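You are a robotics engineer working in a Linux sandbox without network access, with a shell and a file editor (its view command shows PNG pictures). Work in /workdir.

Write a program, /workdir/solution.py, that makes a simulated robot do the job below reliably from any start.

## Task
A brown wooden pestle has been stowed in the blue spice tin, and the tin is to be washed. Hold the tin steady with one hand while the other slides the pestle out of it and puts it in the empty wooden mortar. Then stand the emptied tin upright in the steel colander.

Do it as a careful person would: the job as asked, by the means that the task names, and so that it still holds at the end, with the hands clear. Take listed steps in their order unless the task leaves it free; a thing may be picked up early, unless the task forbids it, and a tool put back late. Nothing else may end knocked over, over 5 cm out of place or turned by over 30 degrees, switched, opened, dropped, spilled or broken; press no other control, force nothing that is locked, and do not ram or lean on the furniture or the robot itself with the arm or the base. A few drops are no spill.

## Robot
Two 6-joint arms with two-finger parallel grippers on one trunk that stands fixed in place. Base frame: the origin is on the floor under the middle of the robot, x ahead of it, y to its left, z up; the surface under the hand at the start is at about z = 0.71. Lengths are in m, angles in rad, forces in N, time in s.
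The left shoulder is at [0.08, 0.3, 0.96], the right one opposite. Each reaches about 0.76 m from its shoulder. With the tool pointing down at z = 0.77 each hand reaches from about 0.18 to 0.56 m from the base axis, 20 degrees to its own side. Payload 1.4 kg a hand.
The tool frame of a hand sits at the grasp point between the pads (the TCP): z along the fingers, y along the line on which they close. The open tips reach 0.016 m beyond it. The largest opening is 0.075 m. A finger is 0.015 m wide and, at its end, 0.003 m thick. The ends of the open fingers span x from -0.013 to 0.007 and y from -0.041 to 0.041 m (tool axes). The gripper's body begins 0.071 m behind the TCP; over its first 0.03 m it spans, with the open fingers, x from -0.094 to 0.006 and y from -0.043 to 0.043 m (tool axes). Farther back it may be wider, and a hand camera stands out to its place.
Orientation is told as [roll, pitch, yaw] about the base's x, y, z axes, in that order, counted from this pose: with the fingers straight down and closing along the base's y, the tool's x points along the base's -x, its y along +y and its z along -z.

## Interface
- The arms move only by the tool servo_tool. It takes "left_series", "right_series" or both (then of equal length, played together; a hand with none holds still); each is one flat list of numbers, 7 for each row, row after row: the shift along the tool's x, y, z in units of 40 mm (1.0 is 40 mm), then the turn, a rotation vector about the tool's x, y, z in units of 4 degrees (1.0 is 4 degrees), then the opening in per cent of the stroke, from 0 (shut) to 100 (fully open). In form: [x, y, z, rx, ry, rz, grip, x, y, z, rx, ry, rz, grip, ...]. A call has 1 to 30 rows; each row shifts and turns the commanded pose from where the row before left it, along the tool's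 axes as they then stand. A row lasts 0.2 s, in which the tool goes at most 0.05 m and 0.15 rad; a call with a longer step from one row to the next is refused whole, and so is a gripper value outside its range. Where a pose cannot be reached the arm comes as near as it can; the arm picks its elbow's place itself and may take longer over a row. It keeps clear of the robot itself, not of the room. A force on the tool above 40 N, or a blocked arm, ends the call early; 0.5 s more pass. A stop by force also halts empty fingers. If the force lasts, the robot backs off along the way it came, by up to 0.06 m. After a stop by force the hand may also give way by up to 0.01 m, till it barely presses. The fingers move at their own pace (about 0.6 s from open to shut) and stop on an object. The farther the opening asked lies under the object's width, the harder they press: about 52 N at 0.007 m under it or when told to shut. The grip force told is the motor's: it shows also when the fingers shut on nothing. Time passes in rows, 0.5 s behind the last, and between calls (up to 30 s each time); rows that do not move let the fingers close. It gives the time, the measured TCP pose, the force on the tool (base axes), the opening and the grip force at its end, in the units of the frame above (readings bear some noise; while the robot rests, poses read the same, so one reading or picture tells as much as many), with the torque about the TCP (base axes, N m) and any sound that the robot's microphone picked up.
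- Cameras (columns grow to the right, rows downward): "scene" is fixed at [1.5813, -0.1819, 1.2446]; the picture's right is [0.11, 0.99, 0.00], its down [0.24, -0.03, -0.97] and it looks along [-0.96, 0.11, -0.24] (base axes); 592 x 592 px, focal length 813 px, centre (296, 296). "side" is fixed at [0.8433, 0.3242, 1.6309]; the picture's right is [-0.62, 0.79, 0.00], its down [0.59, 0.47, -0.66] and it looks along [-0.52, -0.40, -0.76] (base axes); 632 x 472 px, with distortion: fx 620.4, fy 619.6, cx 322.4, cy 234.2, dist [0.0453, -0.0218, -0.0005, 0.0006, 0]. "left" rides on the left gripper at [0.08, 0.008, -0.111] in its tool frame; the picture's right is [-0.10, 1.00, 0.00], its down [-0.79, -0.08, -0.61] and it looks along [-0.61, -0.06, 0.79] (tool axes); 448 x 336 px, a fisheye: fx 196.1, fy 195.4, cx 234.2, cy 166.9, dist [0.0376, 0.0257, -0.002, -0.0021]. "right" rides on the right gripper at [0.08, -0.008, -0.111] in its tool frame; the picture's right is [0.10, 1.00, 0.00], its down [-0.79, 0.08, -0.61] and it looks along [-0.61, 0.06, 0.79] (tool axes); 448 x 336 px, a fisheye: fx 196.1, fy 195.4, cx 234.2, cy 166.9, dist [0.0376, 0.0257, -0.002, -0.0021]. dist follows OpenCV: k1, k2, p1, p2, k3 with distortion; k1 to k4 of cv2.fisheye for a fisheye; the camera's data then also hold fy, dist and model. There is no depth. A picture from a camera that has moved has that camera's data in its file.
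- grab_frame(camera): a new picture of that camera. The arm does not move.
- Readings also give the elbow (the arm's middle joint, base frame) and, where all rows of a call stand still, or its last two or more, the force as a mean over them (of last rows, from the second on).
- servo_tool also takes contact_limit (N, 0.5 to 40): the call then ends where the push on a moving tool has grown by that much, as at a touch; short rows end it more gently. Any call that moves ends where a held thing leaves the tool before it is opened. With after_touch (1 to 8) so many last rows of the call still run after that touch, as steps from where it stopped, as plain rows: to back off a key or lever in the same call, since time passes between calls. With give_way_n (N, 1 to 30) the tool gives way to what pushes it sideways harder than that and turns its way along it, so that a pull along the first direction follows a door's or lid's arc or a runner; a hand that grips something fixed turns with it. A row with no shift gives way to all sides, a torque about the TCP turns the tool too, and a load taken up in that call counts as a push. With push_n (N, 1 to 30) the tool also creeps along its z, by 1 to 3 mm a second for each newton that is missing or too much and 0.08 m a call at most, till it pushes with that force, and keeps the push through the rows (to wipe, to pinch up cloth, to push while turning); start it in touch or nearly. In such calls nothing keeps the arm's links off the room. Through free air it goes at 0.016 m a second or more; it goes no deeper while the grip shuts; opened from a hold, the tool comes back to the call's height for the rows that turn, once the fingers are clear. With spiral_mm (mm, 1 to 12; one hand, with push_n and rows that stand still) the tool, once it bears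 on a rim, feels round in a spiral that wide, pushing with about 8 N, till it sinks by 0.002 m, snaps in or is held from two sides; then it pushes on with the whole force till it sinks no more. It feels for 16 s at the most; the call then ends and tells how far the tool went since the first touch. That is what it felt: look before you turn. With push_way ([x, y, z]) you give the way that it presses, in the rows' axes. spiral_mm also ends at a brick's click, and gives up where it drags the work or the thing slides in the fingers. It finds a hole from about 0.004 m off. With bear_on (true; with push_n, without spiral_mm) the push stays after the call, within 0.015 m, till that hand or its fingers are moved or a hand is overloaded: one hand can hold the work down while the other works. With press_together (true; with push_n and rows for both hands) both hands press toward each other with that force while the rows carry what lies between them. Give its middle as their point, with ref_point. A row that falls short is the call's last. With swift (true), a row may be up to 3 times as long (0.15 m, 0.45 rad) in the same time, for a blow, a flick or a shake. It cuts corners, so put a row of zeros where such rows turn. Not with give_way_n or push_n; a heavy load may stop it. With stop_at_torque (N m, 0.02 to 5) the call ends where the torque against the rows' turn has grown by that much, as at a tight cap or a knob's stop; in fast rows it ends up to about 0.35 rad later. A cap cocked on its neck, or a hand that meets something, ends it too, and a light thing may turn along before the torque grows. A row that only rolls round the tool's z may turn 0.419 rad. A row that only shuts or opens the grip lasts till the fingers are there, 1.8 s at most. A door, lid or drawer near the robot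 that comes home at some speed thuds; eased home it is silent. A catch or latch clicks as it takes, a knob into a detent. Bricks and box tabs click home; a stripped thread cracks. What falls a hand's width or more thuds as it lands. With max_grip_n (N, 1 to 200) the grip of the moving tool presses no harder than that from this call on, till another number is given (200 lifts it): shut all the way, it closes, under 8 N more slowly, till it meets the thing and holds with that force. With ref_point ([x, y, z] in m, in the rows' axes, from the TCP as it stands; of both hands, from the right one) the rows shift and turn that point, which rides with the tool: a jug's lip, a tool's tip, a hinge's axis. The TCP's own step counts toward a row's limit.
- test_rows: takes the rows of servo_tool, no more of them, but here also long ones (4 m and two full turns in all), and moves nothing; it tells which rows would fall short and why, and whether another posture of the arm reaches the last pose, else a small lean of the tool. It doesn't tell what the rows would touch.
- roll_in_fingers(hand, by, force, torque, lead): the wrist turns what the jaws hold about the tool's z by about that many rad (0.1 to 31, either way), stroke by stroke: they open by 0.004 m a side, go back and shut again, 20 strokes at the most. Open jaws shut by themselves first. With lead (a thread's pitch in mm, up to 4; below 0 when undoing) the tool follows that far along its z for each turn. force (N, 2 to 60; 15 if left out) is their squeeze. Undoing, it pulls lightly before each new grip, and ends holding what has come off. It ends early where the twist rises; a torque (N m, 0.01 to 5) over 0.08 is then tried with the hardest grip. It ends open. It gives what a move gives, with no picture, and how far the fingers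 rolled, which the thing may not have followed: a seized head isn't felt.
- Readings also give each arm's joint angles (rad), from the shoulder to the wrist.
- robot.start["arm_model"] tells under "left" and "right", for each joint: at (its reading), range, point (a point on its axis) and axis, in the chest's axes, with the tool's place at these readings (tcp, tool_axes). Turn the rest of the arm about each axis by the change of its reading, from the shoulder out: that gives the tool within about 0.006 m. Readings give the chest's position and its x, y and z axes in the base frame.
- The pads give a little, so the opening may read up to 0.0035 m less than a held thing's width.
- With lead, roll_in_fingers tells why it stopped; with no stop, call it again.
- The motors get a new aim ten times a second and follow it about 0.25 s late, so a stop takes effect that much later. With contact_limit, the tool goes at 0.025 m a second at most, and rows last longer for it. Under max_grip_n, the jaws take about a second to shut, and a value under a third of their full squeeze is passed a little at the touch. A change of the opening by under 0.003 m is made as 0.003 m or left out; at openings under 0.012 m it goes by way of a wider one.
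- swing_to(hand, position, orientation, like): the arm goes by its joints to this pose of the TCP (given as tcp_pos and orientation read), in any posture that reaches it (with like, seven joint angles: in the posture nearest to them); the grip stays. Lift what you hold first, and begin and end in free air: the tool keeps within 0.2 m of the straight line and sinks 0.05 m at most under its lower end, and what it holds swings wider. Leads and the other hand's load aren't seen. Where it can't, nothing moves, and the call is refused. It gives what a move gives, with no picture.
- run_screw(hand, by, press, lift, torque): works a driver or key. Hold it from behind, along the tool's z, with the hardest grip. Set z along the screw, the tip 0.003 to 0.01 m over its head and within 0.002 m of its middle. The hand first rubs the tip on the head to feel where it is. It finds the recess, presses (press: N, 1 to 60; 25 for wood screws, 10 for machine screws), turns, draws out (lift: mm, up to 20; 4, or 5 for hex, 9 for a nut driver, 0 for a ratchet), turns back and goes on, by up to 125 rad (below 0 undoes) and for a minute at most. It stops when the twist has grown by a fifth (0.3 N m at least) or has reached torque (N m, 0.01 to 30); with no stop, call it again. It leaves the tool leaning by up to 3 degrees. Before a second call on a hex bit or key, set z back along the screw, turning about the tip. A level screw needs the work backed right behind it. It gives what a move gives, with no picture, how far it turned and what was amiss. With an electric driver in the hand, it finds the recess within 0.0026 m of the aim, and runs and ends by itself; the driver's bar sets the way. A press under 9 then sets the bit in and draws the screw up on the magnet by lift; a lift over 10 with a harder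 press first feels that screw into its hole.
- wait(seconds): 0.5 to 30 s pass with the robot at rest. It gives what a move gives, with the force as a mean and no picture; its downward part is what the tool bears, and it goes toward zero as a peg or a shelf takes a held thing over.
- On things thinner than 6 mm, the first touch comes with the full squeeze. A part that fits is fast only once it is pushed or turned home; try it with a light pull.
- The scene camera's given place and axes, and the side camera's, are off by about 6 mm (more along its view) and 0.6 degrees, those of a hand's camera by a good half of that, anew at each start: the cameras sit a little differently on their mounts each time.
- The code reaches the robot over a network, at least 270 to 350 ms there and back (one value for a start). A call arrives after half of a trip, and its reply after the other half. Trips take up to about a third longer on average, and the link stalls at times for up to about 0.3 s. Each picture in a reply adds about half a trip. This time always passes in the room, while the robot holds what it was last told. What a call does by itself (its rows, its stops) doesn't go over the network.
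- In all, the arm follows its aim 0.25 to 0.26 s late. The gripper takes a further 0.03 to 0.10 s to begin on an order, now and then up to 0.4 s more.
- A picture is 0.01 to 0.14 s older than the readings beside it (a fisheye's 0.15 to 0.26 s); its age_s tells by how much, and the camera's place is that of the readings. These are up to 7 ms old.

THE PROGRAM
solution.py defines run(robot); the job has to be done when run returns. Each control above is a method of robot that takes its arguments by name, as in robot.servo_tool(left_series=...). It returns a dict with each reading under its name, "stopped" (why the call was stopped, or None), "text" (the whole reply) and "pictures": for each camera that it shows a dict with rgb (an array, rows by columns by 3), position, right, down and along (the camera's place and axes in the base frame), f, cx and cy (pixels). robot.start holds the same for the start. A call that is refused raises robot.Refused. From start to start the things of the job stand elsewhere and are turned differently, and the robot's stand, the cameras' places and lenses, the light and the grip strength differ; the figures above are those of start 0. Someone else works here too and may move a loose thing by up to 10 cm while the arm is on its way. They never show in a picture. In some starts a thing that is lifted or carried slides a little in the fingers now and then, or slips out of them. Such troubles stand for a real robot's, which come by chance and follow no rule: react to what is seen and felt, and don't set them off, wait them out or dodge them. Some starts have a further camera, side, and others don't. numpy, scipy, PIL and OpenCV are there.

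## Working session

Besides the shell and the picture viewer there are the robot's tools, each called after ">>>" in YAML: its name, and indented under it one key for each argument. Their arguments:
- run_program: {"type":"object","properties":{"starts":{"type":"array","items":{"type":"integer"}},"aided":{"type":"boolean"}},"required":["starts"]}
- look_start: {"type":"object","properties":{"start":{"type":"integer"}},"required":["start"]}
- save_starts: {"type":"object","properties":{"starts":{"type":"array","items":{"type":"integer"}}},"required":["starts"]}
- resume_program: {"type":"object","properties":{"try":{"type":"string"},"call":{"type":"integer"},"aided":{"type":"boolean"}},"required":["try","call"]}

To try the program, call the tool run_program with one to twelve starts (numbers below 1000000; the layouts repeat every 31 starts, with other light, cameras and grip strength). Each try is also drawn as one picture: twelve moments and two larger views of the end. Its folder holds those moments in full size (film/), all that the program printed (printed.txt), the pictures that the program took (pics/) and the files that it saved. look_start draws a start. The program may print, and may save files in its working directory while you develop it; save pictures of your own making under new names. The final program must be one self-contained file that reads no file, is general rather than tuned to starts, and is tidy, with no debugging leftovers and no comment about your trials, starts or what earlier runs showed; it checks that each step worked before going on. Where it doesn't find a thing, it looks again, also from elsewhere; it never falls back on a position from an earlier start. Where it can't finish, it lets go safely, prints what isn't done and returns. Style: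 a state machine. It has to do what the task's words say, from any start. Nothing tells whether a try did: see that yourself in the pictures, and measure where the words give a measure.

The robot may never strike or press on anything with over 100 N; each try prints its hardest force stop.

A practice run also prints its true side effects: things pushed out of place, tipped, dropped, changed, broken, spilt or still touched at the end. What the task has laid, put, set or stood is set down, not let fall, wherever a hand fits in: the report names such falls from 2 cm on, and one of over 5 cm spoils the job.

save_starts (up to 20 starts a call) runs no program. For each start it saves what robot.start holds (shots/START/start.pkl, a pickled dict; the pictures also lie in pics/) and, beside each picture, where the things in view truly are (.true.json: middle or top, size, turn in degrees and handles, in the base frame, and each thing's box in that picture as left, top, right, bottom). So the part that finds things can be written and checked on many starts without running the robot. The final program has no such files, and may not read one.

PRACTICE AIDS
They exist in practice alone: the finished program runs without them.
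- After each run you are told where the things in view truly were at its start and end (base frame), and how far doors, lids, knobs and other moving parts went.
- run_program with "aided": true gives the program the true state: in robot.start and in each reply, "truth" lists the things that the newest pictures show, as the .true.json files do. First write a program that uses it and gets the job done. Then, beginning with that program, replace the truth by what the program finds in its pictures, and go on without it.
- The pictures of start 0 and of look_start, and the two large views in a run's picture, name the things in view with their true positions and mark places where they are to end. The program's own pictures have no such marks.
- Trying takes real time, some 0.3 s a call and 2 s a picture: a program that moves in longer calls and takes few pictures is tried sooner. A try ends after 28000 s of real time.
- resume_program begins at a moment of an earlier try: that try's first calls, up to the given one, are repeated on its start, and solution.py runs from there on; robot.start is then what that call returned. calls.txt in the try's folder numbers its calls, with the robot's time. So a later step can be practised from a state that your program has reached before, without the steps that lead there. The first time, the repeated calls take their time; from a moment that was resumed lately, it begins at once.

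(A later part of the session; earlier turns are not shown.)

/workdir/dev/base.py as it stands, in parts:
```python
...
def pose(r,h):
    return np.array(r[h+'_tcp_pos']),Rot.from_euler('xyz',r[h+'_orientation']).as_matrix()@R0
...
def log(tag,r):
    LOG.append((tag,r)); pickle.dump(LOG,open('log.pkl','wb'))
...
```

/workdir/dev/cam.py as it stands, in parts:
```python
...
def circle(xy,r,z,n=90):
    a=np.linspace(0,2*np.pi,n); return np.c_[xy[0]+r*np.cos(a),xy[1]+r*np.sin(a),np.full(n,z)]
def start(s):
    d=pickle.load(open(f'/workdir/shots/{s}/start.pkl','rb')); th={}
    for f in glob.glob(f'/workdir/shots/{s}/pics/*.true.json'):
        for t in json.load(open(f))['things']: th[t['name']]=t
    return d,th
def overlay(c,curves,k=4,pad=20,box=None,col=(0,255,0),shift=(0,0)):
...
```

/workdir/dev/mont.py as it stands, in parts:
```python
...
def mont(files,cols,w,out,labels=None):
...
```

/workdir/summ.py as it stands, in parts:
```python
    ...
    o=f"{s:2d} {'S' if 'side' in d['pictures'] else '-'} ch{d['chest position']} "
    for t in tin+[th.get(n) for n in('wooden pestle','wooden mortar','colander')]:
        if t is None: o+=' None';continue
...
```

View /workdir/dev/m1.png

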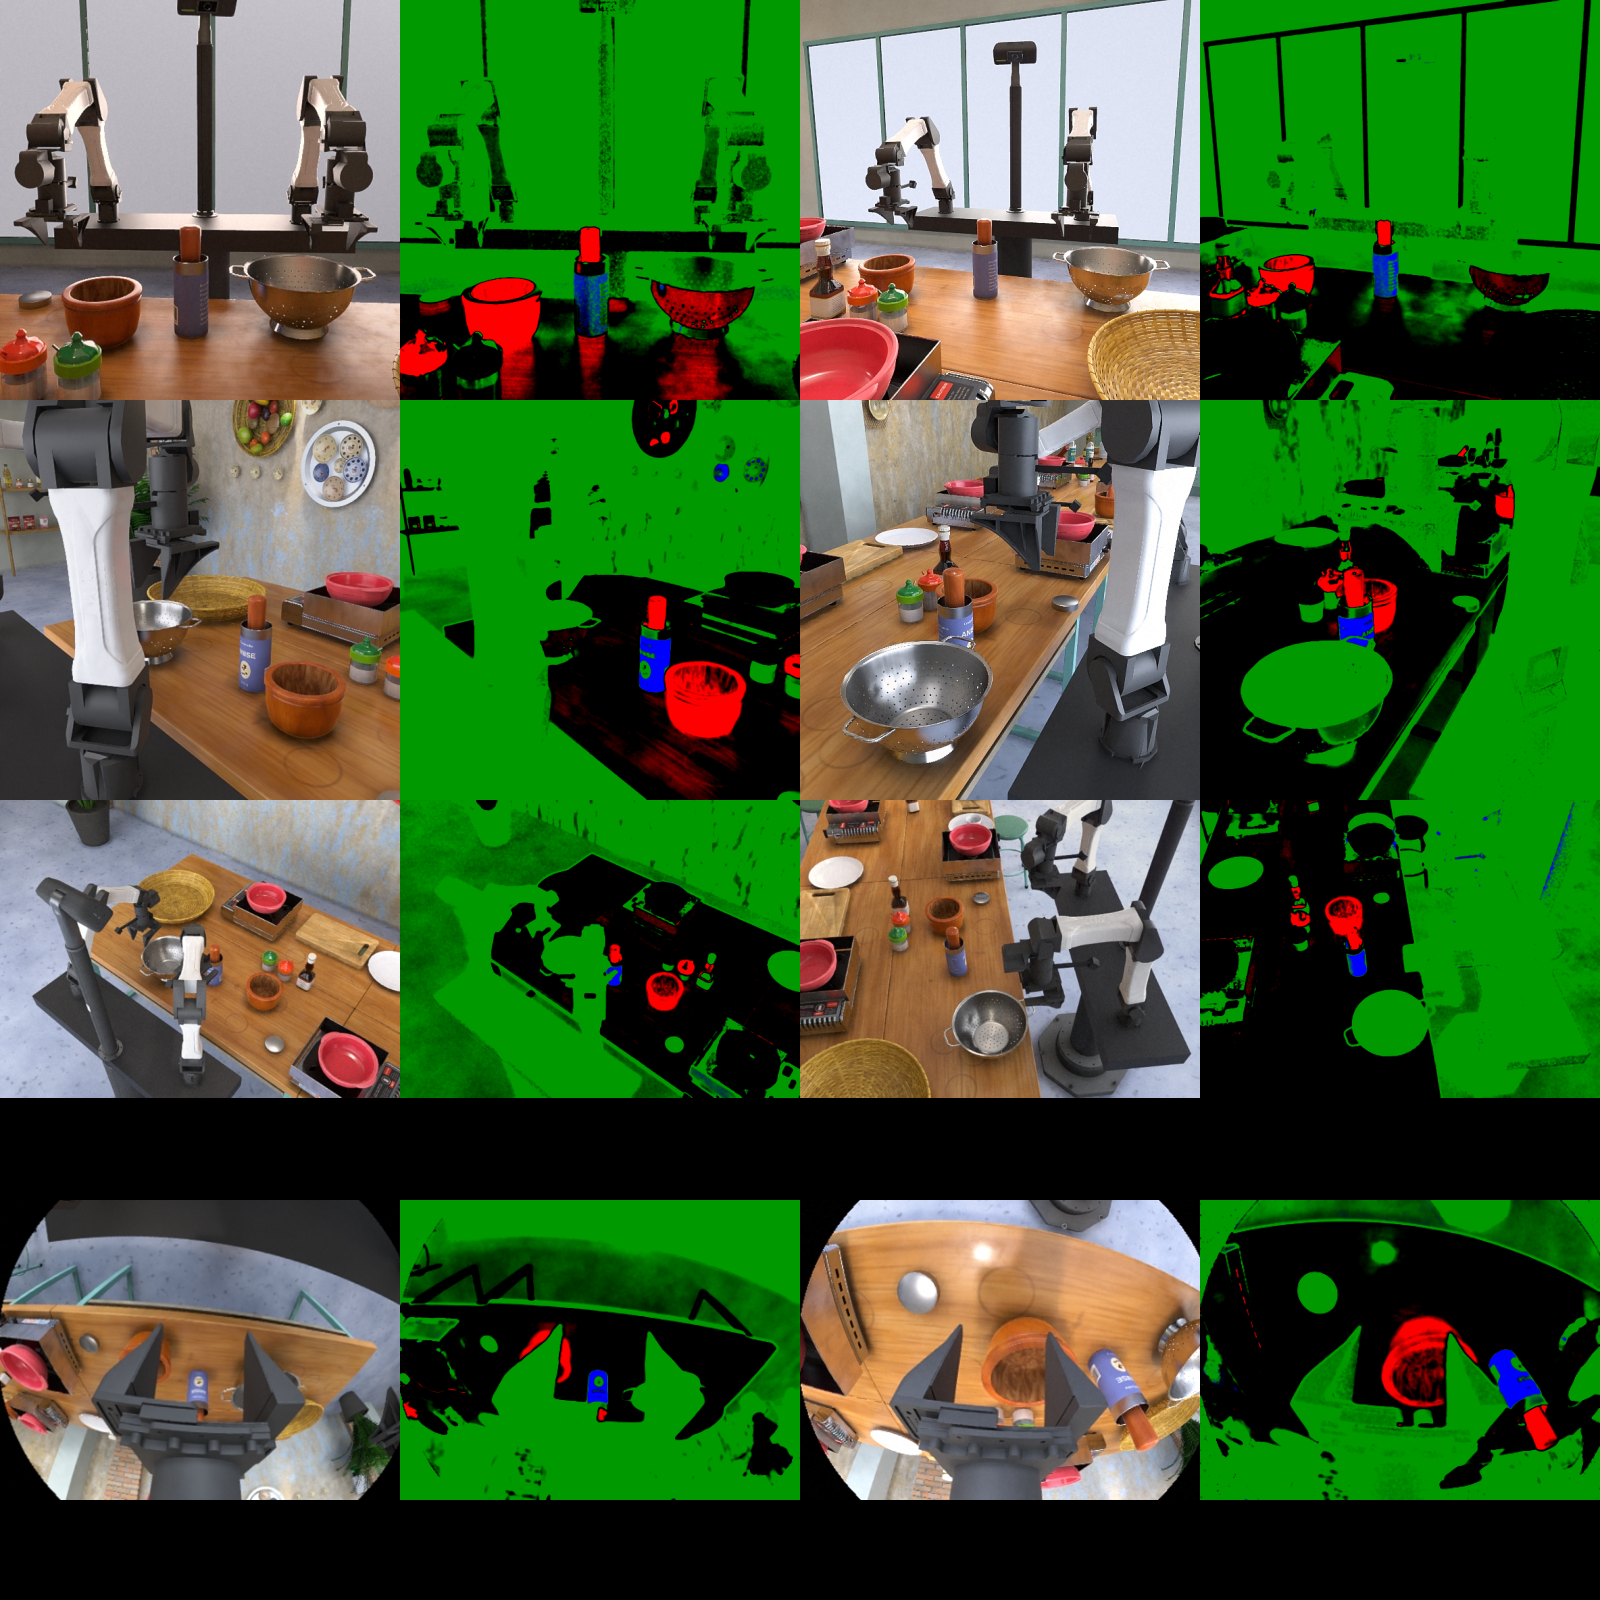

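```bash
cd /workdir; cat > dev/fing.py <<'E'
import sys; sys.path.insert(0,'dev')
from cam import *; from mont import mont; from base import pose
def line(pts,step=0.003):
    pts=np.array(pts,float); return np.vstack([np.linspace(a,b,max(2,int(np.linalg.norm(a-b)/step))) for a,b in zip(pts,pts[1:])])
ims=[]
w=0.0375
for s,h in [(1,'right'),(3,'right'),(12,'left'),(9,'right'),(16,'left'),(7,'right')]:
    d,th=start(s); c=d['pictures'][h]; p,R=pose(d,h); cur=[]
    print(((c['position']-p)@R).round(4),(np.array([c['right'],c['down'],c['along']])@R).round(3).tolist(),c['f'],c['cx'],c['cy'],c['rgb'].shape)
    for g in(-1,1):
        inner=[(x,g*w,z) for x,z in[(0.006,-0.06),(0.006,0.016),(-0.008,0.016),(-0.027,-0.009),(-0.047,-0.032),(-0.069,-0.046),(-0.094,-0.058)]]
        outer=[(0.006,g*(w+0.003),0.016),(0.006,g*(w+0.03),-0.06),(0.006,g*(w+0.03),-0.071)]
        cur+=[p+line(inner)@R.T,p+line(outer)@R.T]
    ims.append(overlay(c,cur,k=3,box=(90,110,390,300)))
mont(ims,2,800,'dev/m1.png')
E
python3 dev/fing.py
```

```text
[ 0.0792 -0.0079 -0.1108] [[0.097, 0.995, -0.001], [-0.787, 0.076, -0.612], [-0.609, 0.06, 0.791]] 196.1 234.2 166.9 (336, 448, 3)
[ 0.081  -0.0079 -0.1109] [[0.098, 0.995, 0.001], [-0.788, 0.078, -0.611], [-0.608, 0.059, 0.792]] 196.1 234.2 166.9 (336, 448, 3)
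[ 0.0803  0.0073 -0.1118] [[-0.097, 0.995, -0.001], [-0.787, -0.077, -0.612], [-0.609, -0.059, 0.791]] 196.1 234.2 166.9 (336, 448, 3)
[ 0.0812 -0.0085 -0.111 ] [[0.097, 0.995, -0.003], [-0.788, 0.075, -0.611], [-0.608, 0.061, 0.791]] 196.1 234.2 166.9 (336, 448, 3)
[ 0.0805  0.0074 -0.1115] [[-0.098, 0.995, -0.0], [-0.786, -0.077, -0.613], [-0.61, -0.059, 0.79]] 196.1 234.2 166.9 (336, 448, 3)
[ 0.081  -0.0071 -0.1106] [[0.095, 0.995, 0.0], [-0.786, 0.075, -0.614], [-0.611, 0.059, 0.789]] 196.1 234.2 166.9 (336, 448, 3)
```

View /workdir/dev/m1.png

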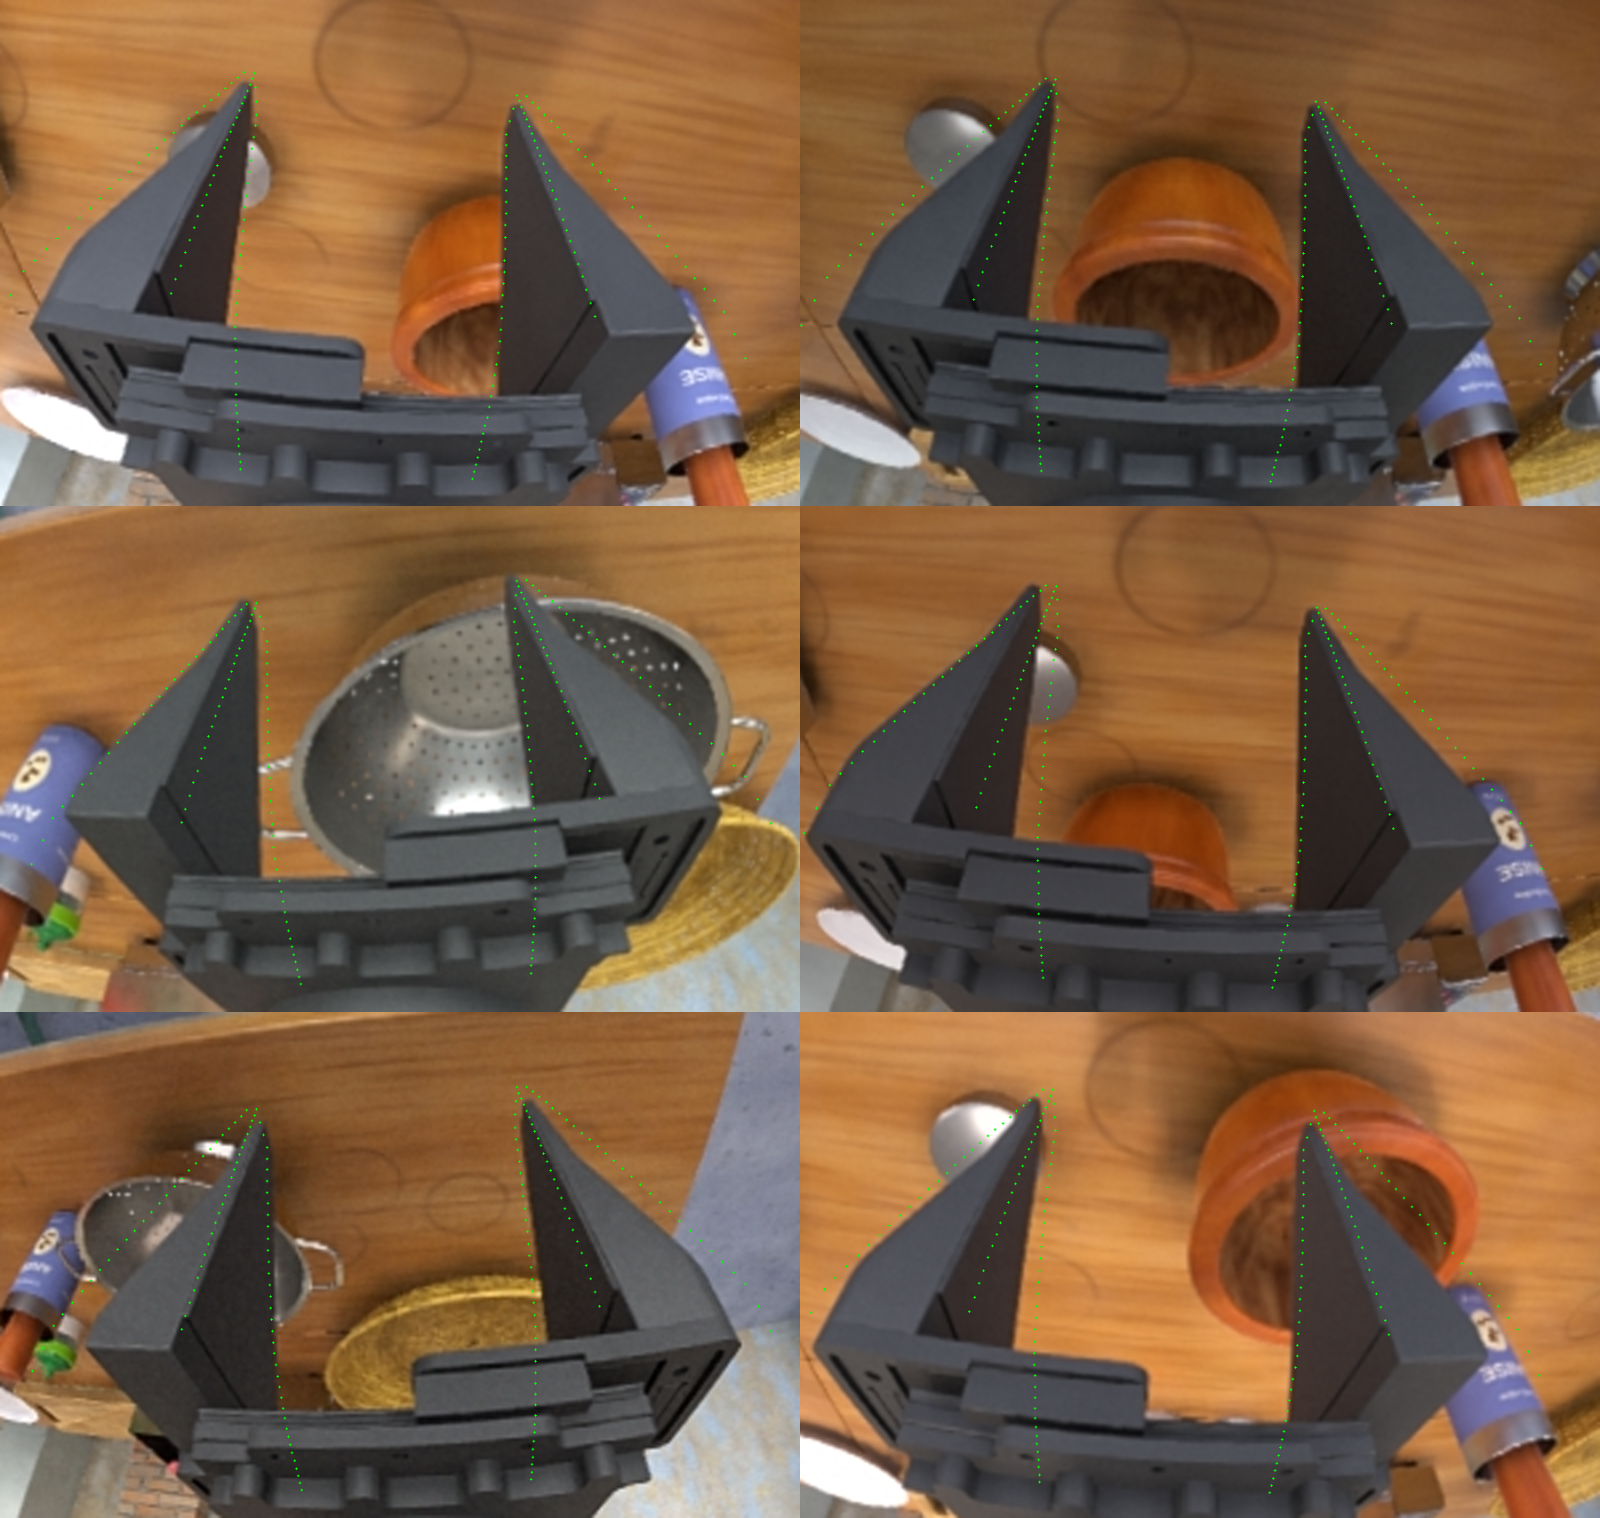

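```bash
cd /workdir; mkdir -p src; cat > src/a_geom.py <<'E'
import cv2
import numpy as np
from scipy.spatial.transform import Rotation

TABLE = 0.71
UP = np.array([0.0, 0.0, 1.0])
OPEN = 0.075
HANDS = ("left", "right")


# ---------------------------------------------------------------- geometry

def unit(v):
    return v / (np.linalg.norm(v, axis=-1, keepdims=True) + 1e-12)


def ramp(x, zero, one):
    return np.clip((x - zero) / (one - zero), 0.0, 1.0)


def turn(vector):
    return Rotation.from_rotvec(vector).as_matrix()


def turn_of(matrix):
    return Rotation.from_matrix(matrix).as_rotvec()


def heading(v):
    return np.degrees(np.arctan2(v[1], v[0]))


def level(azimuth):
    return np.array([np.cos(np.radians(azimuth)), np.sin(np.radians(azimuth)), 0.0])


def pointing(azimuth, pitch):
    """Tool axes with the fingers along an azimuth, pitched down, closing level (degrees)."""
    z = level(azimuth) * np.cos(np.radians(pitch)) - UP * np.sin(np.radians(pitch))
    y = level(azimuth + 90)
    return np.column_stack([np.cross(y, z), y, z])


def along(corners, step):
    """Evenly spaced points on a polyline."""
    corners = np.asarray(corners, float)
    way = np.r_[0, np.cumsum(np.linalg.norm(np.diff(corners, axis=0), axis=1))]
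    at = np.linspace(0, way[-1], max(2, int(way[-1] / step) + 1))
    return np.column_stack([np.interp(at, way, c) for c in corners.T])


def ring(radius, height, start=0.0, end=2 * np.pi, count=72):
    a = np.linspace(start, end, count, endpoint=False) + (end - start) / count / 2
    return np.column_stack([radius * np.cos(a), radius * np.sin(a), np.full(count, height)])


class Pose:
    """A place p and axes R in the base frame."""

    def __init__(self, p, R=np.eye(3)):
        self.p, self.R = np.array(p, float), np.array(R, float)

    def out(self, local):
        return self.p + np.asarray(local) @ self.R.T

    def into(self, points):
        return (np.asarray(points) - self.p) @ self.R

    def then(self, other):
        return Pose(self.out(other.p), self.R @ other.R)

    def inverse(self):
        return Pose(-self.p @ self.R, self.R.T)

    def shifted(self, shift):
        return Pose(self.p + shift, self.R)

    def toward(self, other, part):
        return Pose(self.p + part * (other.p - self.p), turn(part * turn_of(other.R @ self.R.T)) @ self.R)

    @property
    def axis(self):
        return self.R[:, 2]

    @property
    def tilt(self):
        return np.degrees(np.arccos(np.clip(self.R[2, 2], -1, 1)))


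class Body(Pose):
    """A pose to be fitted, with how far it may lie from its first guess (m and degrees)."""

    def __init__(self, pose, shift, angle):
        super().__init__(pose.p, pose.R)
        self.guess = Pose(pose.p, pose.R)
        self.spread = np.r_[np.broadcast_to(shift, 3), np.radians(np.broadcast_to(angle, 3))] + 1e-5
        self.doubt = self.spread.copy()
E
cat > src/b_see.py <<'E'


# ---------------------------------------------------------------- colours
# A colour is (log brightness, log red/green, log blue/green).

def colours(rgb):
    logs = np.log(rgb + 8.0)
    return np.log(rgb.mean(-1) + 8.0), logs[..., 0] - logs[..., 1], logs[..., 2] - logs[..., 1]


def blue(c):
    return ramp(c[2], 0.03, 0.18) * ramp(c[1] + c[2], 0.08, 0.24) * ramp(c[1], 0.5, 0.35)


def brown(c):
    return ramp(c[1], 0.42, 0.60) * ramp(c[2], -0.15, -0.35)


def grey(c):
    return ramp(abs(c[1] - 0.04), 0.26, 0.14) * ramp(abs(c[2] + 0.02), 0.30, 0.16)


def blue_edge(inner, outer):
    return blue(inner) * ramp(inner[2] - outer[2] + 0.5 * np.minimum(inner[1] - outer[1], 0.2), 0.04, 0.2)


def brown_edge(inner, outer):
    return ramp(inner[1], 0.35, 0.55) * ramp(inner[1] - outer[1], 0.04, 0.22)


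def hollow_edge(inner, outer):
    return ramp(inner[1], 0.25, 0.42) * ramp(outer[0] - inner[0], 0.08, 0.35)


def steel_edge(inner, outer):
    warmer = (outer[1] - outer[2]) - (inner[1] - inner[2])
    return grey(inner) * np.maximum(ramp(abs(warmer), 0.12, 0.45), 0.5 * ramp(inner[0] - outer[0], 0.2, 0.6))


def finger_edge(inner, outer):
    warmer = (outer[1] - outer[2]) - (inner[1] - inner[2])
    return grey(inner) * ramp(inner[0], 5.0, 4.7) * np.maximum(ramp(warmer, 0.1, 0.4), ramp(outer[0] - inner[0], 0.2, 0.6))


# ---------------------------------------------------------------- shapes
# Shapes are turned about their own z with the foot at the origin. outlines(eye) gives, for an eye in
# these axes, curves as (points, a point on the inner side, edge test); patches gives (points, colour, weight).

def silhouette(profile, eye, step):
    points = np.vstack([ring(r, h) for r, h in profile])
    ahead = unit(points.mean(0) - eye)
    across = unit(np.cross(ahead, [0.3, 0.2, 0.93]))
    rays = points - eye
    flat = np.column_stack([rays @ across, rays @ np.cross(ahead, across)]) / np.maximum(rays @ ahead, 1e-3)[:, None]
    hull = cv2.convexHull((1000 * flat).astype(np.float32), returnPoints=False).ravel()
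    return along(points[np.r_[hull, hull[0]]], step)


class Tin:
    name, radius, height, label = "tin", 0.036, 0.16, 0.14

    def outlines(self, eye):
        facing = np.arctan2(eye[1], eye[0])
        half = np.arccos(min(0.99, self.radius / np.hypot(eye[0], eye[1])))
        middle = np.array([0, 0, self.label / 2])
        curves = []
        for a in (facing - half, facing + half):
            x, y = self.radius * np.cos(a), self.radius * np.sin(a)
            curves.append((along([(x, y, 0.008), (x, y, self.label - 0.005)], 0.004), middle, blue_edge))
        for h in (0.003, self.label):
            arc = ring(self.radius, h, facing - 0.85 * half, facing + 0.85 * half, 18)
            curves.append((arc, arc * [1, 1, 0] + middle, blue_edge))
        return curves

    def patches(self, eye):
        facing = np.arctan2(eye[1], eye[0])
        front = np.vstack([ring(self.radius, h, facing - 1.0, facing + 1.0, 4) for h in np.linspace(0.015, 0.125, 6)])
        return [(front, blue, 1.0), (silhouette([(0.055, -0.02), (0.055, 0.16)], eye, 0.025), blue, -0.8)]


class Pestle:
    name, radius, height = "pestle", 0.020, 0.224
    profile = [(0.012, 0.0), (0.020, 0.008), (0.0225, 0.03), (0.020, 0.215), (0.016, 0.222), (0.008, 0.224)]

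    def __init__(self, above=0.0):
        self.above = above

    def outlines(self, eye):
        points = silhouette(self.profile, eye, 0.004)
        return [(points, points * [0, 0, 0.9] + [0, 0, 0.011], brown_edge, points[:, 2] >= self.above)]


class Mortar:
    name, radius, height, mouth = "mortar", 0.078, 0.103, 0.061
    profile = [(0.052, 0.0), (0.061, 0.012), (0.068, 0.035), (0.073, 0.065), (0.077, 0.092), (0.074, 0.100)]

    def outlines(self, eye):
        curves = [(silhouette(self.profile, eye, 0.008), np.array([0, 0, 0.05]), brown_edge)]
        if eye[2] > self.height + 0.2 * np.hypot(eye[0], eye[1]):
            curves.append((ring(self.mouth, 0.101, count=48), np.array([0, 0, 0.101]), hollow_edge))
        return curves

    def patches(self, eye):
        inside = np.vstack([silhouette([(0.04, 0.01), (0.066, 0.092)], eye, 0.02), ring(0.03, 0.06, count=6)])
        return [(inside, brown, 1.0), (silhouette([(0.075, -0.015), (0.1, 0.115)], eye, 0.025), brown, -0.8)]


class Colander:
    name, radius, height, floor = "colander", 0.118, 0.120, 0.025

    def outlines(self, eye):
        return [(ring(self.radius, self.height), np.array([0, 0, self.height]), steel_edge)]

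    def patches(self, eye):
        inside = np.vstack([ring(0.1, self.height, count=24), ring(0.05, self.height, count=8)])
        return [(inside, grey, 1.0), (ring(0.14, self.height, count=32), grey, -1.0)]


class Fingers:
    """The edges of a hand's open fingers that its own camera sees, in the tool's axes."""
    name = "fingers"
    inner = [(0.0, 0.0375, 0.012), (-0.008, 0.0375, 0.010), (-0.027, 0.0375, -0.012), (-0.040, 0.0375, -0.028)]
    outer = [(0.005, 0.0410, 0.012), (0.005, 0.0450, -0.005), (0.005, 0.0530, -0.030), (0.005, 0.0580, -0.045)]

    def outlines(self, eye):
        return [(along(np.multiply(edge, [1, side, 1]), 0.003), np.array([0.005, side * 0.040, -0.03]), finger_edge)
                for edge in (self.inner, self.outer) for side in (-1, 1)]


# ---------------------------------------------------------------- pictures

class View:
    """A picture. Its camera rides at `mount` on `body`; `screen` holds balls (x, y, z, r) that hide things."""

    def __init__(self, picture, body, mount, screen=None):
        self.lens, self.body, self.mount, self.screen = picture, body, mount, screen
        self.rgb = cv2.GaussianBlur(picture["rgb"].astype(np.float32), (0, 0), 0.6)
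        self.soft = cv2.GaussianBlur(self.rgb, (0, 0), 1.2)
        self.focal = picture["f"]

    @property
    def camera(self):
        return self.body.then(self.mount)

    def project(self, points):
        lens, q = self.lens, self.camera.into(points)
        k = lens.get("dist")
        if lens.get("model") == "fisheye":
            r = np.hypot(q[..., 0], q[..., 1]) + 1e-12
            a = np.minimum(np.arctan2(r, q[..., 2]), 1.6)
            scale = a * (1 + a ** 2 * np.polyval(k[::-1], a ** 2)) / r
            x, y = q[..., 0] * scale, q[..., 1] * scale
        else:
            x, y = (np.clip(q[..., i] / np.maximum(q[..., 2], 1e-3), -1.5, 1.5) for i in (0, 1))
            if k is not None:
                rr = x * x + y * y
                scale = 1 + rr * (k[0] + rr * (k[1] + rr * k[4]))
                x, y = (x * scale + 2 * k[2] * x * y + k[3] * (rr + 2 * x * x),
                        y * scale + 2 * k[3] * x * y + k[2] * (rr + 2 * y * y))
        return np.stack([self.focal * x + lens["cx"], lens.get("fy", self.focal) * y + lens["cy"]], -1)

    def sample(self, image, pixels):
        flat = pixels.reshape(-1, pixels.shape[-2], 2).astype(np.float32)
        values = cv2.remap(image, flat[..., 0], flat[..., 1], cv2.INTER_LINEAR, borderMode=cv2.BORDER_REPLICATE)
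        return values.reshape(pixels.shape[:-1] + image.shape[2:])

    def shows(self, points, pixels):
        """Which points lie in the picture and are not hidden by the robot."""
        rows, columns = self.rgb.shape[:2]
        seen = (pixels > 3).all(-1) & (pixels < [columns - 4, rows - 4]).all(-1)
        if self.lens.get("model") == "fisheye":
            seen &= np.hypot(pixels[..., 0] - self.lens["cx"], pixels[..., 1] - self.lens["cy"]) < 1.12 * self.focal
        if self.screen is not None:
            far = np.linalg.norm(points - self.camera.p, axis=-1)
            spot = np.clip(pixels.astype(int), 0, [columns - 1, rows - 1])
            seen &= far < self.screen[spot[..., 1], spot[..., 0]]
        return seen

    def hide_behind(self, balls):
        """Notes for each pixel how far off the nearest of these balls is."""
        self.screen = np.full(self.rgb.shape[:2], 9.0, np.float32)
        far = np.linalg.norm(balls[:, :3] - self.camera.p, axis=1)
        pixels = self.project(balls[:, :3])
        ahead = self.camera.into(balls[:, :3])[:, 2] > 0.02
        for i in np.argsort(-far):
            if ahead[i]:
                size = int(self.focal * balls[i, 3] / far[i]) + 3
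                cv2.circle(self.screen, tuple(int(v) for v in pixels[i]), size, float(far[i]) - 0.05, -1)


class Sighting:
    """The outline of one shape, at one body, in one view."""

    def __init__(self, view, shape, body):
        self.view, self.shape, self.body = view, shape, body
        self.offset = np.zeros(2)
        self.support, self.count = 0.0, 0

    def trace(self):
        """The visible outline as it is expected: own points, pixels, outward normals and edge tests."""
        view, parts = self.view, []
        for points, inner, test, *wanted in self.shape.outlines(self.body.into(view.camera.p)):
            world = self.body.out(points)
            pixels = view.project(world)
            normals = unit(np.gradient(pixels, axis=0))[:, ::-1] * [1, -1]
            inward = view.project(self.body.out(points + 0.1 * (inner - points))) - pixels
            normals *= -np.sign((normals * inward).sum(1, keepdims=True))
            keep = view.shows(world, pixels + self.offset) & (wanted[0] if wanted else True)
            if keep.any():
                parts.append((points[keep], pixels[keep] + self.offset, normals[keep], test))
        return parts

    def slide(self, reach):
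        """Slides the outline over the picture by up to `reach` pixels to where it fits best."""
        steps = np.arange(-int(reach / 2), int(reach / 2) + 1) * 2.0
        shifts = np.stack(np.meshgrid(steps, steps), -1).reshape(-1, 1, 2)
        score = np.zeros(len(shifts))
        for _, pixels, normals, test in self.trace():
            inner, outer = (colours(self.view.sample(self.view.soft, pixels + shifts + d * normals)) for d in (-2.5, 2.5))
            score += test(inner, outer).sum(1)
        score *= 1 - 0.15 * (shifts[:, 0] ** 2).sum(1) / reach ** 2
        self.offset = shifts[score.argmax(), 0] if score.max() > 0 else np.zeros(2)

    def measure(self, reach):
        """Finds, across each point of the outline, the best edge within `reach` pixels."""
        way = np.arange(-reach - 3.5, reach + 3.6, 0.5)
        found = []
        for points, pixels, normals, test in self.trace():
            rgb = self.view.sample(self.view.rgb, pixels[:, None] + way[:, None] * normals[:, None])
            last = len(way) - 7

            def at(shift):
                return rgb[:, 7 + shift:last + shift]

            change = at(2) + at(1) - at(-1) - at(-2)
            slope = np.sqrt(((change - 0.6 * change.mean(-1, keepdims=True)) ** 2).sum(-1))
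            fit = test(colours((at(-3) + at(-5)) / 2), colours((at(3) + at(5)) / 2))
            peak = np.zeros_like(fit)
            peak[:, 1:-1] = (slope[:, 1:-1] >= slope[:, :-2]) & (slope[:, 1:-1] > slope[:, 2:])
            fit = fit * peak * slope / (slope + 12)
            best = np.clip((fit * (1 - 0.4 * (way[7:last] / reach) ** 2)).argmax(1), 1, last - 9)
            each = np.arange(len(best))
            a, b, c = (slope[each, best + d] for d in (-1, 0, 1))
            across = way[7 + best] + 0.5 * np.clip((a - c) / np.minimum(2 * (a - 2 * b + c), -1e-6), -0.5, 0.5)
            found.append((points, pixels + across[:, None] * normals, normals, ramp(fit[each, best], 0.1, 0.5)))
        self.offset = np.zeros(2)
        self.count = sum(len(part[0]) for part in found)
        if found:
            self.points, self.edges, self.normals, self.weights = map(np.concatenate, zip(*found))

    def misses(self, shift=0.0):
        """How many pixels the outline lies beside the edges found."""
        return ((self.view.project(self.body.out(self.points) + shift) - self.edges) * self.normals).sum(1)


def adjust(sightings, tolerance):
    """Moves the bodies of things and cameras so that the outlines meet their edges. Returns their covariance."""
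    bodies = list({id(b): b for s in sightings for b in (s.body, s.view.body)}.values())
    slot = {id(b): np.arange(6 * i, 6 * i + 6) for i, b in enumerate(bodies)}
    firmness = np.concatenate([b.spread for b in bodies]) ** -2.0
    for _ in range(4):
        normal = np.diag(firmness)
        pull = -firmness * np.concatenate([np.r_[b.p - b.guess.p, turn_of(b.R @ b.guess.R.T)] for b in bodies])
        for s in sightings:
            if not s.count:
                continue
            miss = s.misses()
            slope = np.column_stack([s.misses(d) - miss for d in 1e-5 * np.eye(3)]) / 1e-5
            world = s.body.out(s.points)
            rows = np.hstack([slope, np.cross(world - s.body.p, slope), -slope, -np.cross(world - s.view.body.p, slope)])
            weight = s.weights / (1 + (miss / tolerance) ** 2) ** 2 / max(1.5, tolerance) ** 2
            both = np.r_[slot[id(s.body)], slot[id(s.view.body)]]
            normal[np.ix_(both, both)] += rows.T @ (weight[:, None] * rows)
            pull[both] -= rows.T @ (weight * miss)
        step = np.linalg.solve(normal, pull)
        for b in bodies:
            b.p, b.R = b.p + step[slot[id(b)][:3]], turn(step[slot[id(b)][3:]]) @ b.R
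    doubt = np.sqrt(np.diag(np.linalg.inv(normal)))
    for b in bodies:
        b.doubt = doubt[slot[id(b)]]


def fit(sightings, slack):
    """Fits the sightings together; `slack` is how far (m) an outline may lie from where it is expected."""
    for s in sightings:
        view = s.view
        distance = np.linalg.norm(s.body.p - view.camera.p)
        s.slide(np.clip(view.focal * (slack / distance + 1.5 * view.body.spread[3:].max()), 4, 44))
    for reach, tolerances in ((6, (40, 15, 6)), (6, (3,)), (4, (2,)), (3, (1.5,))):
        for s in sightings:
            s.measure(reach)
        for tolerance in tolerances:
            adjust(sightings, tolerance)
    for s in sightings:
        s.support = (s.weights * (abs(s.misses()) < 1.5)).sum() if s.count else 0.0


def search(views, shape, spots):
    """The spot (a foot on the table) at which the views best show the shape's colours, and its score."""
    total, shown = np.zeros(len(spots)), np.zeros(len(spots))
    cells = np.floor(spots[:, :2] / 0.12) @ [1, 1000]
    for view in views:
        image = colours(view.soft)
        maps = {}
        for cell in np.unique(cells):
            here = cells == cell
            score, share = 0.0, 1.0
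            for points, colour, weight in shape.patches(view.camera.p - spots[here].mean(0)):
                world = spots[here, None] + points
                pixels = view.project(world)
                seen = view.shows(world, pixels)
                values = view.sample(maps.setdefault(colour, None) if maps.get(colour) is not None else maps.__setitem__(colour, colour(image).astype(np.float32)) or maps[colour], pixels)
                score = score + weight * (values * seen).sum(1) / np.maximum(seen.sum(1), 1)
                share = np.minimum(share, seen.mean(1))
            total[here] += score * share
            shown[here] += share
    total /= shown + 0.5
    return spots[total.argmax()], total.max()
E
cat > dev/lib.py <<'E'
import glob,sys
sys.path.insert(0,'/workdir/dev')
for f in sorted(glob.glob('/workdir/src/[a-y]_*.py')): exec(compile(open(f).read(),f,'exec'))
from cam import start; from mont import mont
import pickle,time
R0=np.diag([-1.,1,-1])
def rpose(r,h): return Pose(r[h+'_tcp_pos'],Rotation.from_euler('xyz',r[h+'_orientation']).as_matrix()@R0)
def cpose(c): return Pose(c['position'],Rotation.from_matrix(np.column_stack([c['right'],c['down'],c['along']])).as_matrix())
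def draw(view,sights,k=2,box=None):
    im=cv2.resize(view.lens['rgb'][...,::-1],None,fx=k,fy=k,interpolation=cv2.INTER_CUBIC)
    if view.screen is not None:
        m=cv2.resize((view.screen<5).astype(np.uint8),None,fx=k,fy=k,interpolation=cv2.INTER_NEAREST)
        cv2.drawContours(im,cv2.findContours(m,cv2.RETR_LIST,cv2.CHAIN_APPROX_SIMPLE)[0],-1,(255,0,255),1)
    for s in sights:
        if s.view is not view or not s.count: continue
        for p in view.project(s.body.out(s.points)): cv2.circle(im,tuple(((p+.5)*k-.5).astype(int).tolist()),1,(0,255,0),-1)
        for p,w in zip(s.edges,s.weights):
            if w>0.3: cv2.circle(im,tuple(((p+.5)*k-.5).astype(int).tolist()),1,(0,255,255),-1)
    if box is not None: im=im[box[1]*k:box[3]*k,box[0]*k:box[2]*k]
    return im
E
cat > dev/fing2.py <<'E'
from lib import *
M={};ims=[];D=[]
for s in range(40):
    d,th=start(s)
    for h in HANDS:
        c=d['pictures'][h]; tool=rpose(d,h)
        v=View(c,Body(tool.inverse().then(cpose(c)),0.003,0.4),Pose([0,0,0]))
        S=Sighting(v,Fingers(),Body(Pose([0,0,0]),0,0)); fit([S],0.008)
        D.append(np.r_[v.body.p-v.body.guess.p,v.body.doubt[:3]]*1000)
        S.measure(4)
        if S.count==len(np.vstack([c[0] for c in Fingers().outlines(0)])): M.setdefault(h,[]).append(np.where(S.weights>.5,S.misses(),np.nan))
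        if s in(3,12,16) : ims.append(draw(v,[S],3,(110,110,370,260)))
for h in M: print(h,np.nanmedian(M[h],0).round(1),np.nanstd(M[h],0).round(1),sep='\n')
D=np.array(D); print(D[0::2].mean(0).round(2),D[1::2].mean(0).round(2),D.std(0).round(2))
mont(ims,2,780,'/workdir/dev/m1.png')
E
cd dev; python3 fing2.py
```

```text
left
[-1.2 -1.3 -0.8 -0.3 -0.4 -0.4 -0.4 -0.4 -0.3 -0.2 -0.   0.1  0.3  0.3
  0.4  0.5  0.6  0.6  0.7  0.9 -0.9 -1.  -0.6 -0.3 -0.3 -0.3 -0.4 -0.3
 -0.2 -0.1  0.1  0.2  0.4  0.5  0.6  0.8  0.9  1.1  1.2  1.4 -0.4 -0.3
 -0.1 -0.   0.1  0.4  0.7  1.   1.   0.7  0.5  0.3 -0.  -0.2 -0.4 -0.7
 -0.8 -1.1 -1.4 -1.5 -0.4 -0.2  0.   0.2  0.4  0.6  1.   1.5  1.4  1.2
  0.9  0.6  0.4  0.  -0.2 -0.6 -0.8 -1.2 -1.4 -1.8]
[0.4 0.3 0.6 0.2 0.4 0.2 0.3 0.2 0.2 0.5 0.3 0.2 0.3 0.3 0.3 0.3 0.3 0.3
 0.3 0.3 0.7 0.3 0.2 0.5 0.3 0.2 0.2 0.2 0.3 0.2 0.3 0.3 0.2 0.3 0.3 0.3
 0.4 0.3 0.3 0.3 1.4 0.2 0.2 0.7 0.2 0.3 1.  0.3 0.8 0.5 0.3 0.8 0.2 0.3
 0.4 0.5 0.5 0.5 0.6 0.5 0.3 0.3 0.3 0.2 0.2 0.3 0.4 0.7 0.8 1.2 0.3 0.3
 0.3 0.6 0.4 0.6 0.4 0.4 0.5 0.5]
right
[-0.7 -0.8 -0.4 -0.1 -0.2 -0.2 -0.2 -0.1 -0.2  0.1  0.1  0.3  0.5  0.7
  0.7  0.9  1.   1.1  1.3  1.4 -1.1 -1.3 -0.7 -0.3 -0.3 -0.4 -0.4 -0.5
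 -0.5 -0.2 -0.1  0.1  0.2  0.4  0.5  0.6  0.7  0.8  0.9  1.  -0.4 -0.2
 -0.   0.2  0.4  0.7  1.   1.5  1.4  1.2  0.9  0.7  0.4  0.1 -0.1 -0.4
 -0.7 -1.  -1.2 -1.6 -0.6 -0.4 -0.3 -0.1  0.1  0.3  0.6  1.   1.   0.8
  0.5  0.3  0.  -0.2 -0.6 -0.8 -1.  -1.2 -1.5 -1.8]
[1.2 0.4 0.3 0.3 0.3 0.2 0.3 0.3 0.2 0.3 0.3 0.2 0.3 0.3 0.2 0.3 0.3 0.3
 0.3 0.5 0.6 0.3 0.3 0.2 0.4 0.3 0.3 0.3 0.2 0.3 0.3 0.3 0.2 0.2 0.2 0.3
 0.3 0.3 0.3 0.3 0.2 0.2 0.2 0.2 0.2 0.2 0.4 0.2 0.2 0.2 0.2 0.2 0.3 0.3
 0.3 0.3 0.3 0.3 0.3 0.4 0.2 0.2 0.2 0.2 0.2 0.2 0.2 0.2 0.4 0.8 0.3 0.3
 0.3 0.3 0.6 0.5 0.5 0.4 0.4 0.5]
[-0.11  0.3  -0.15  0.71  1.01  1.12] [-0.37  0.44 -1.29  0.73  1.    1.24] [2.35 1.98 2.55 0.05 0.02 0.19]
```

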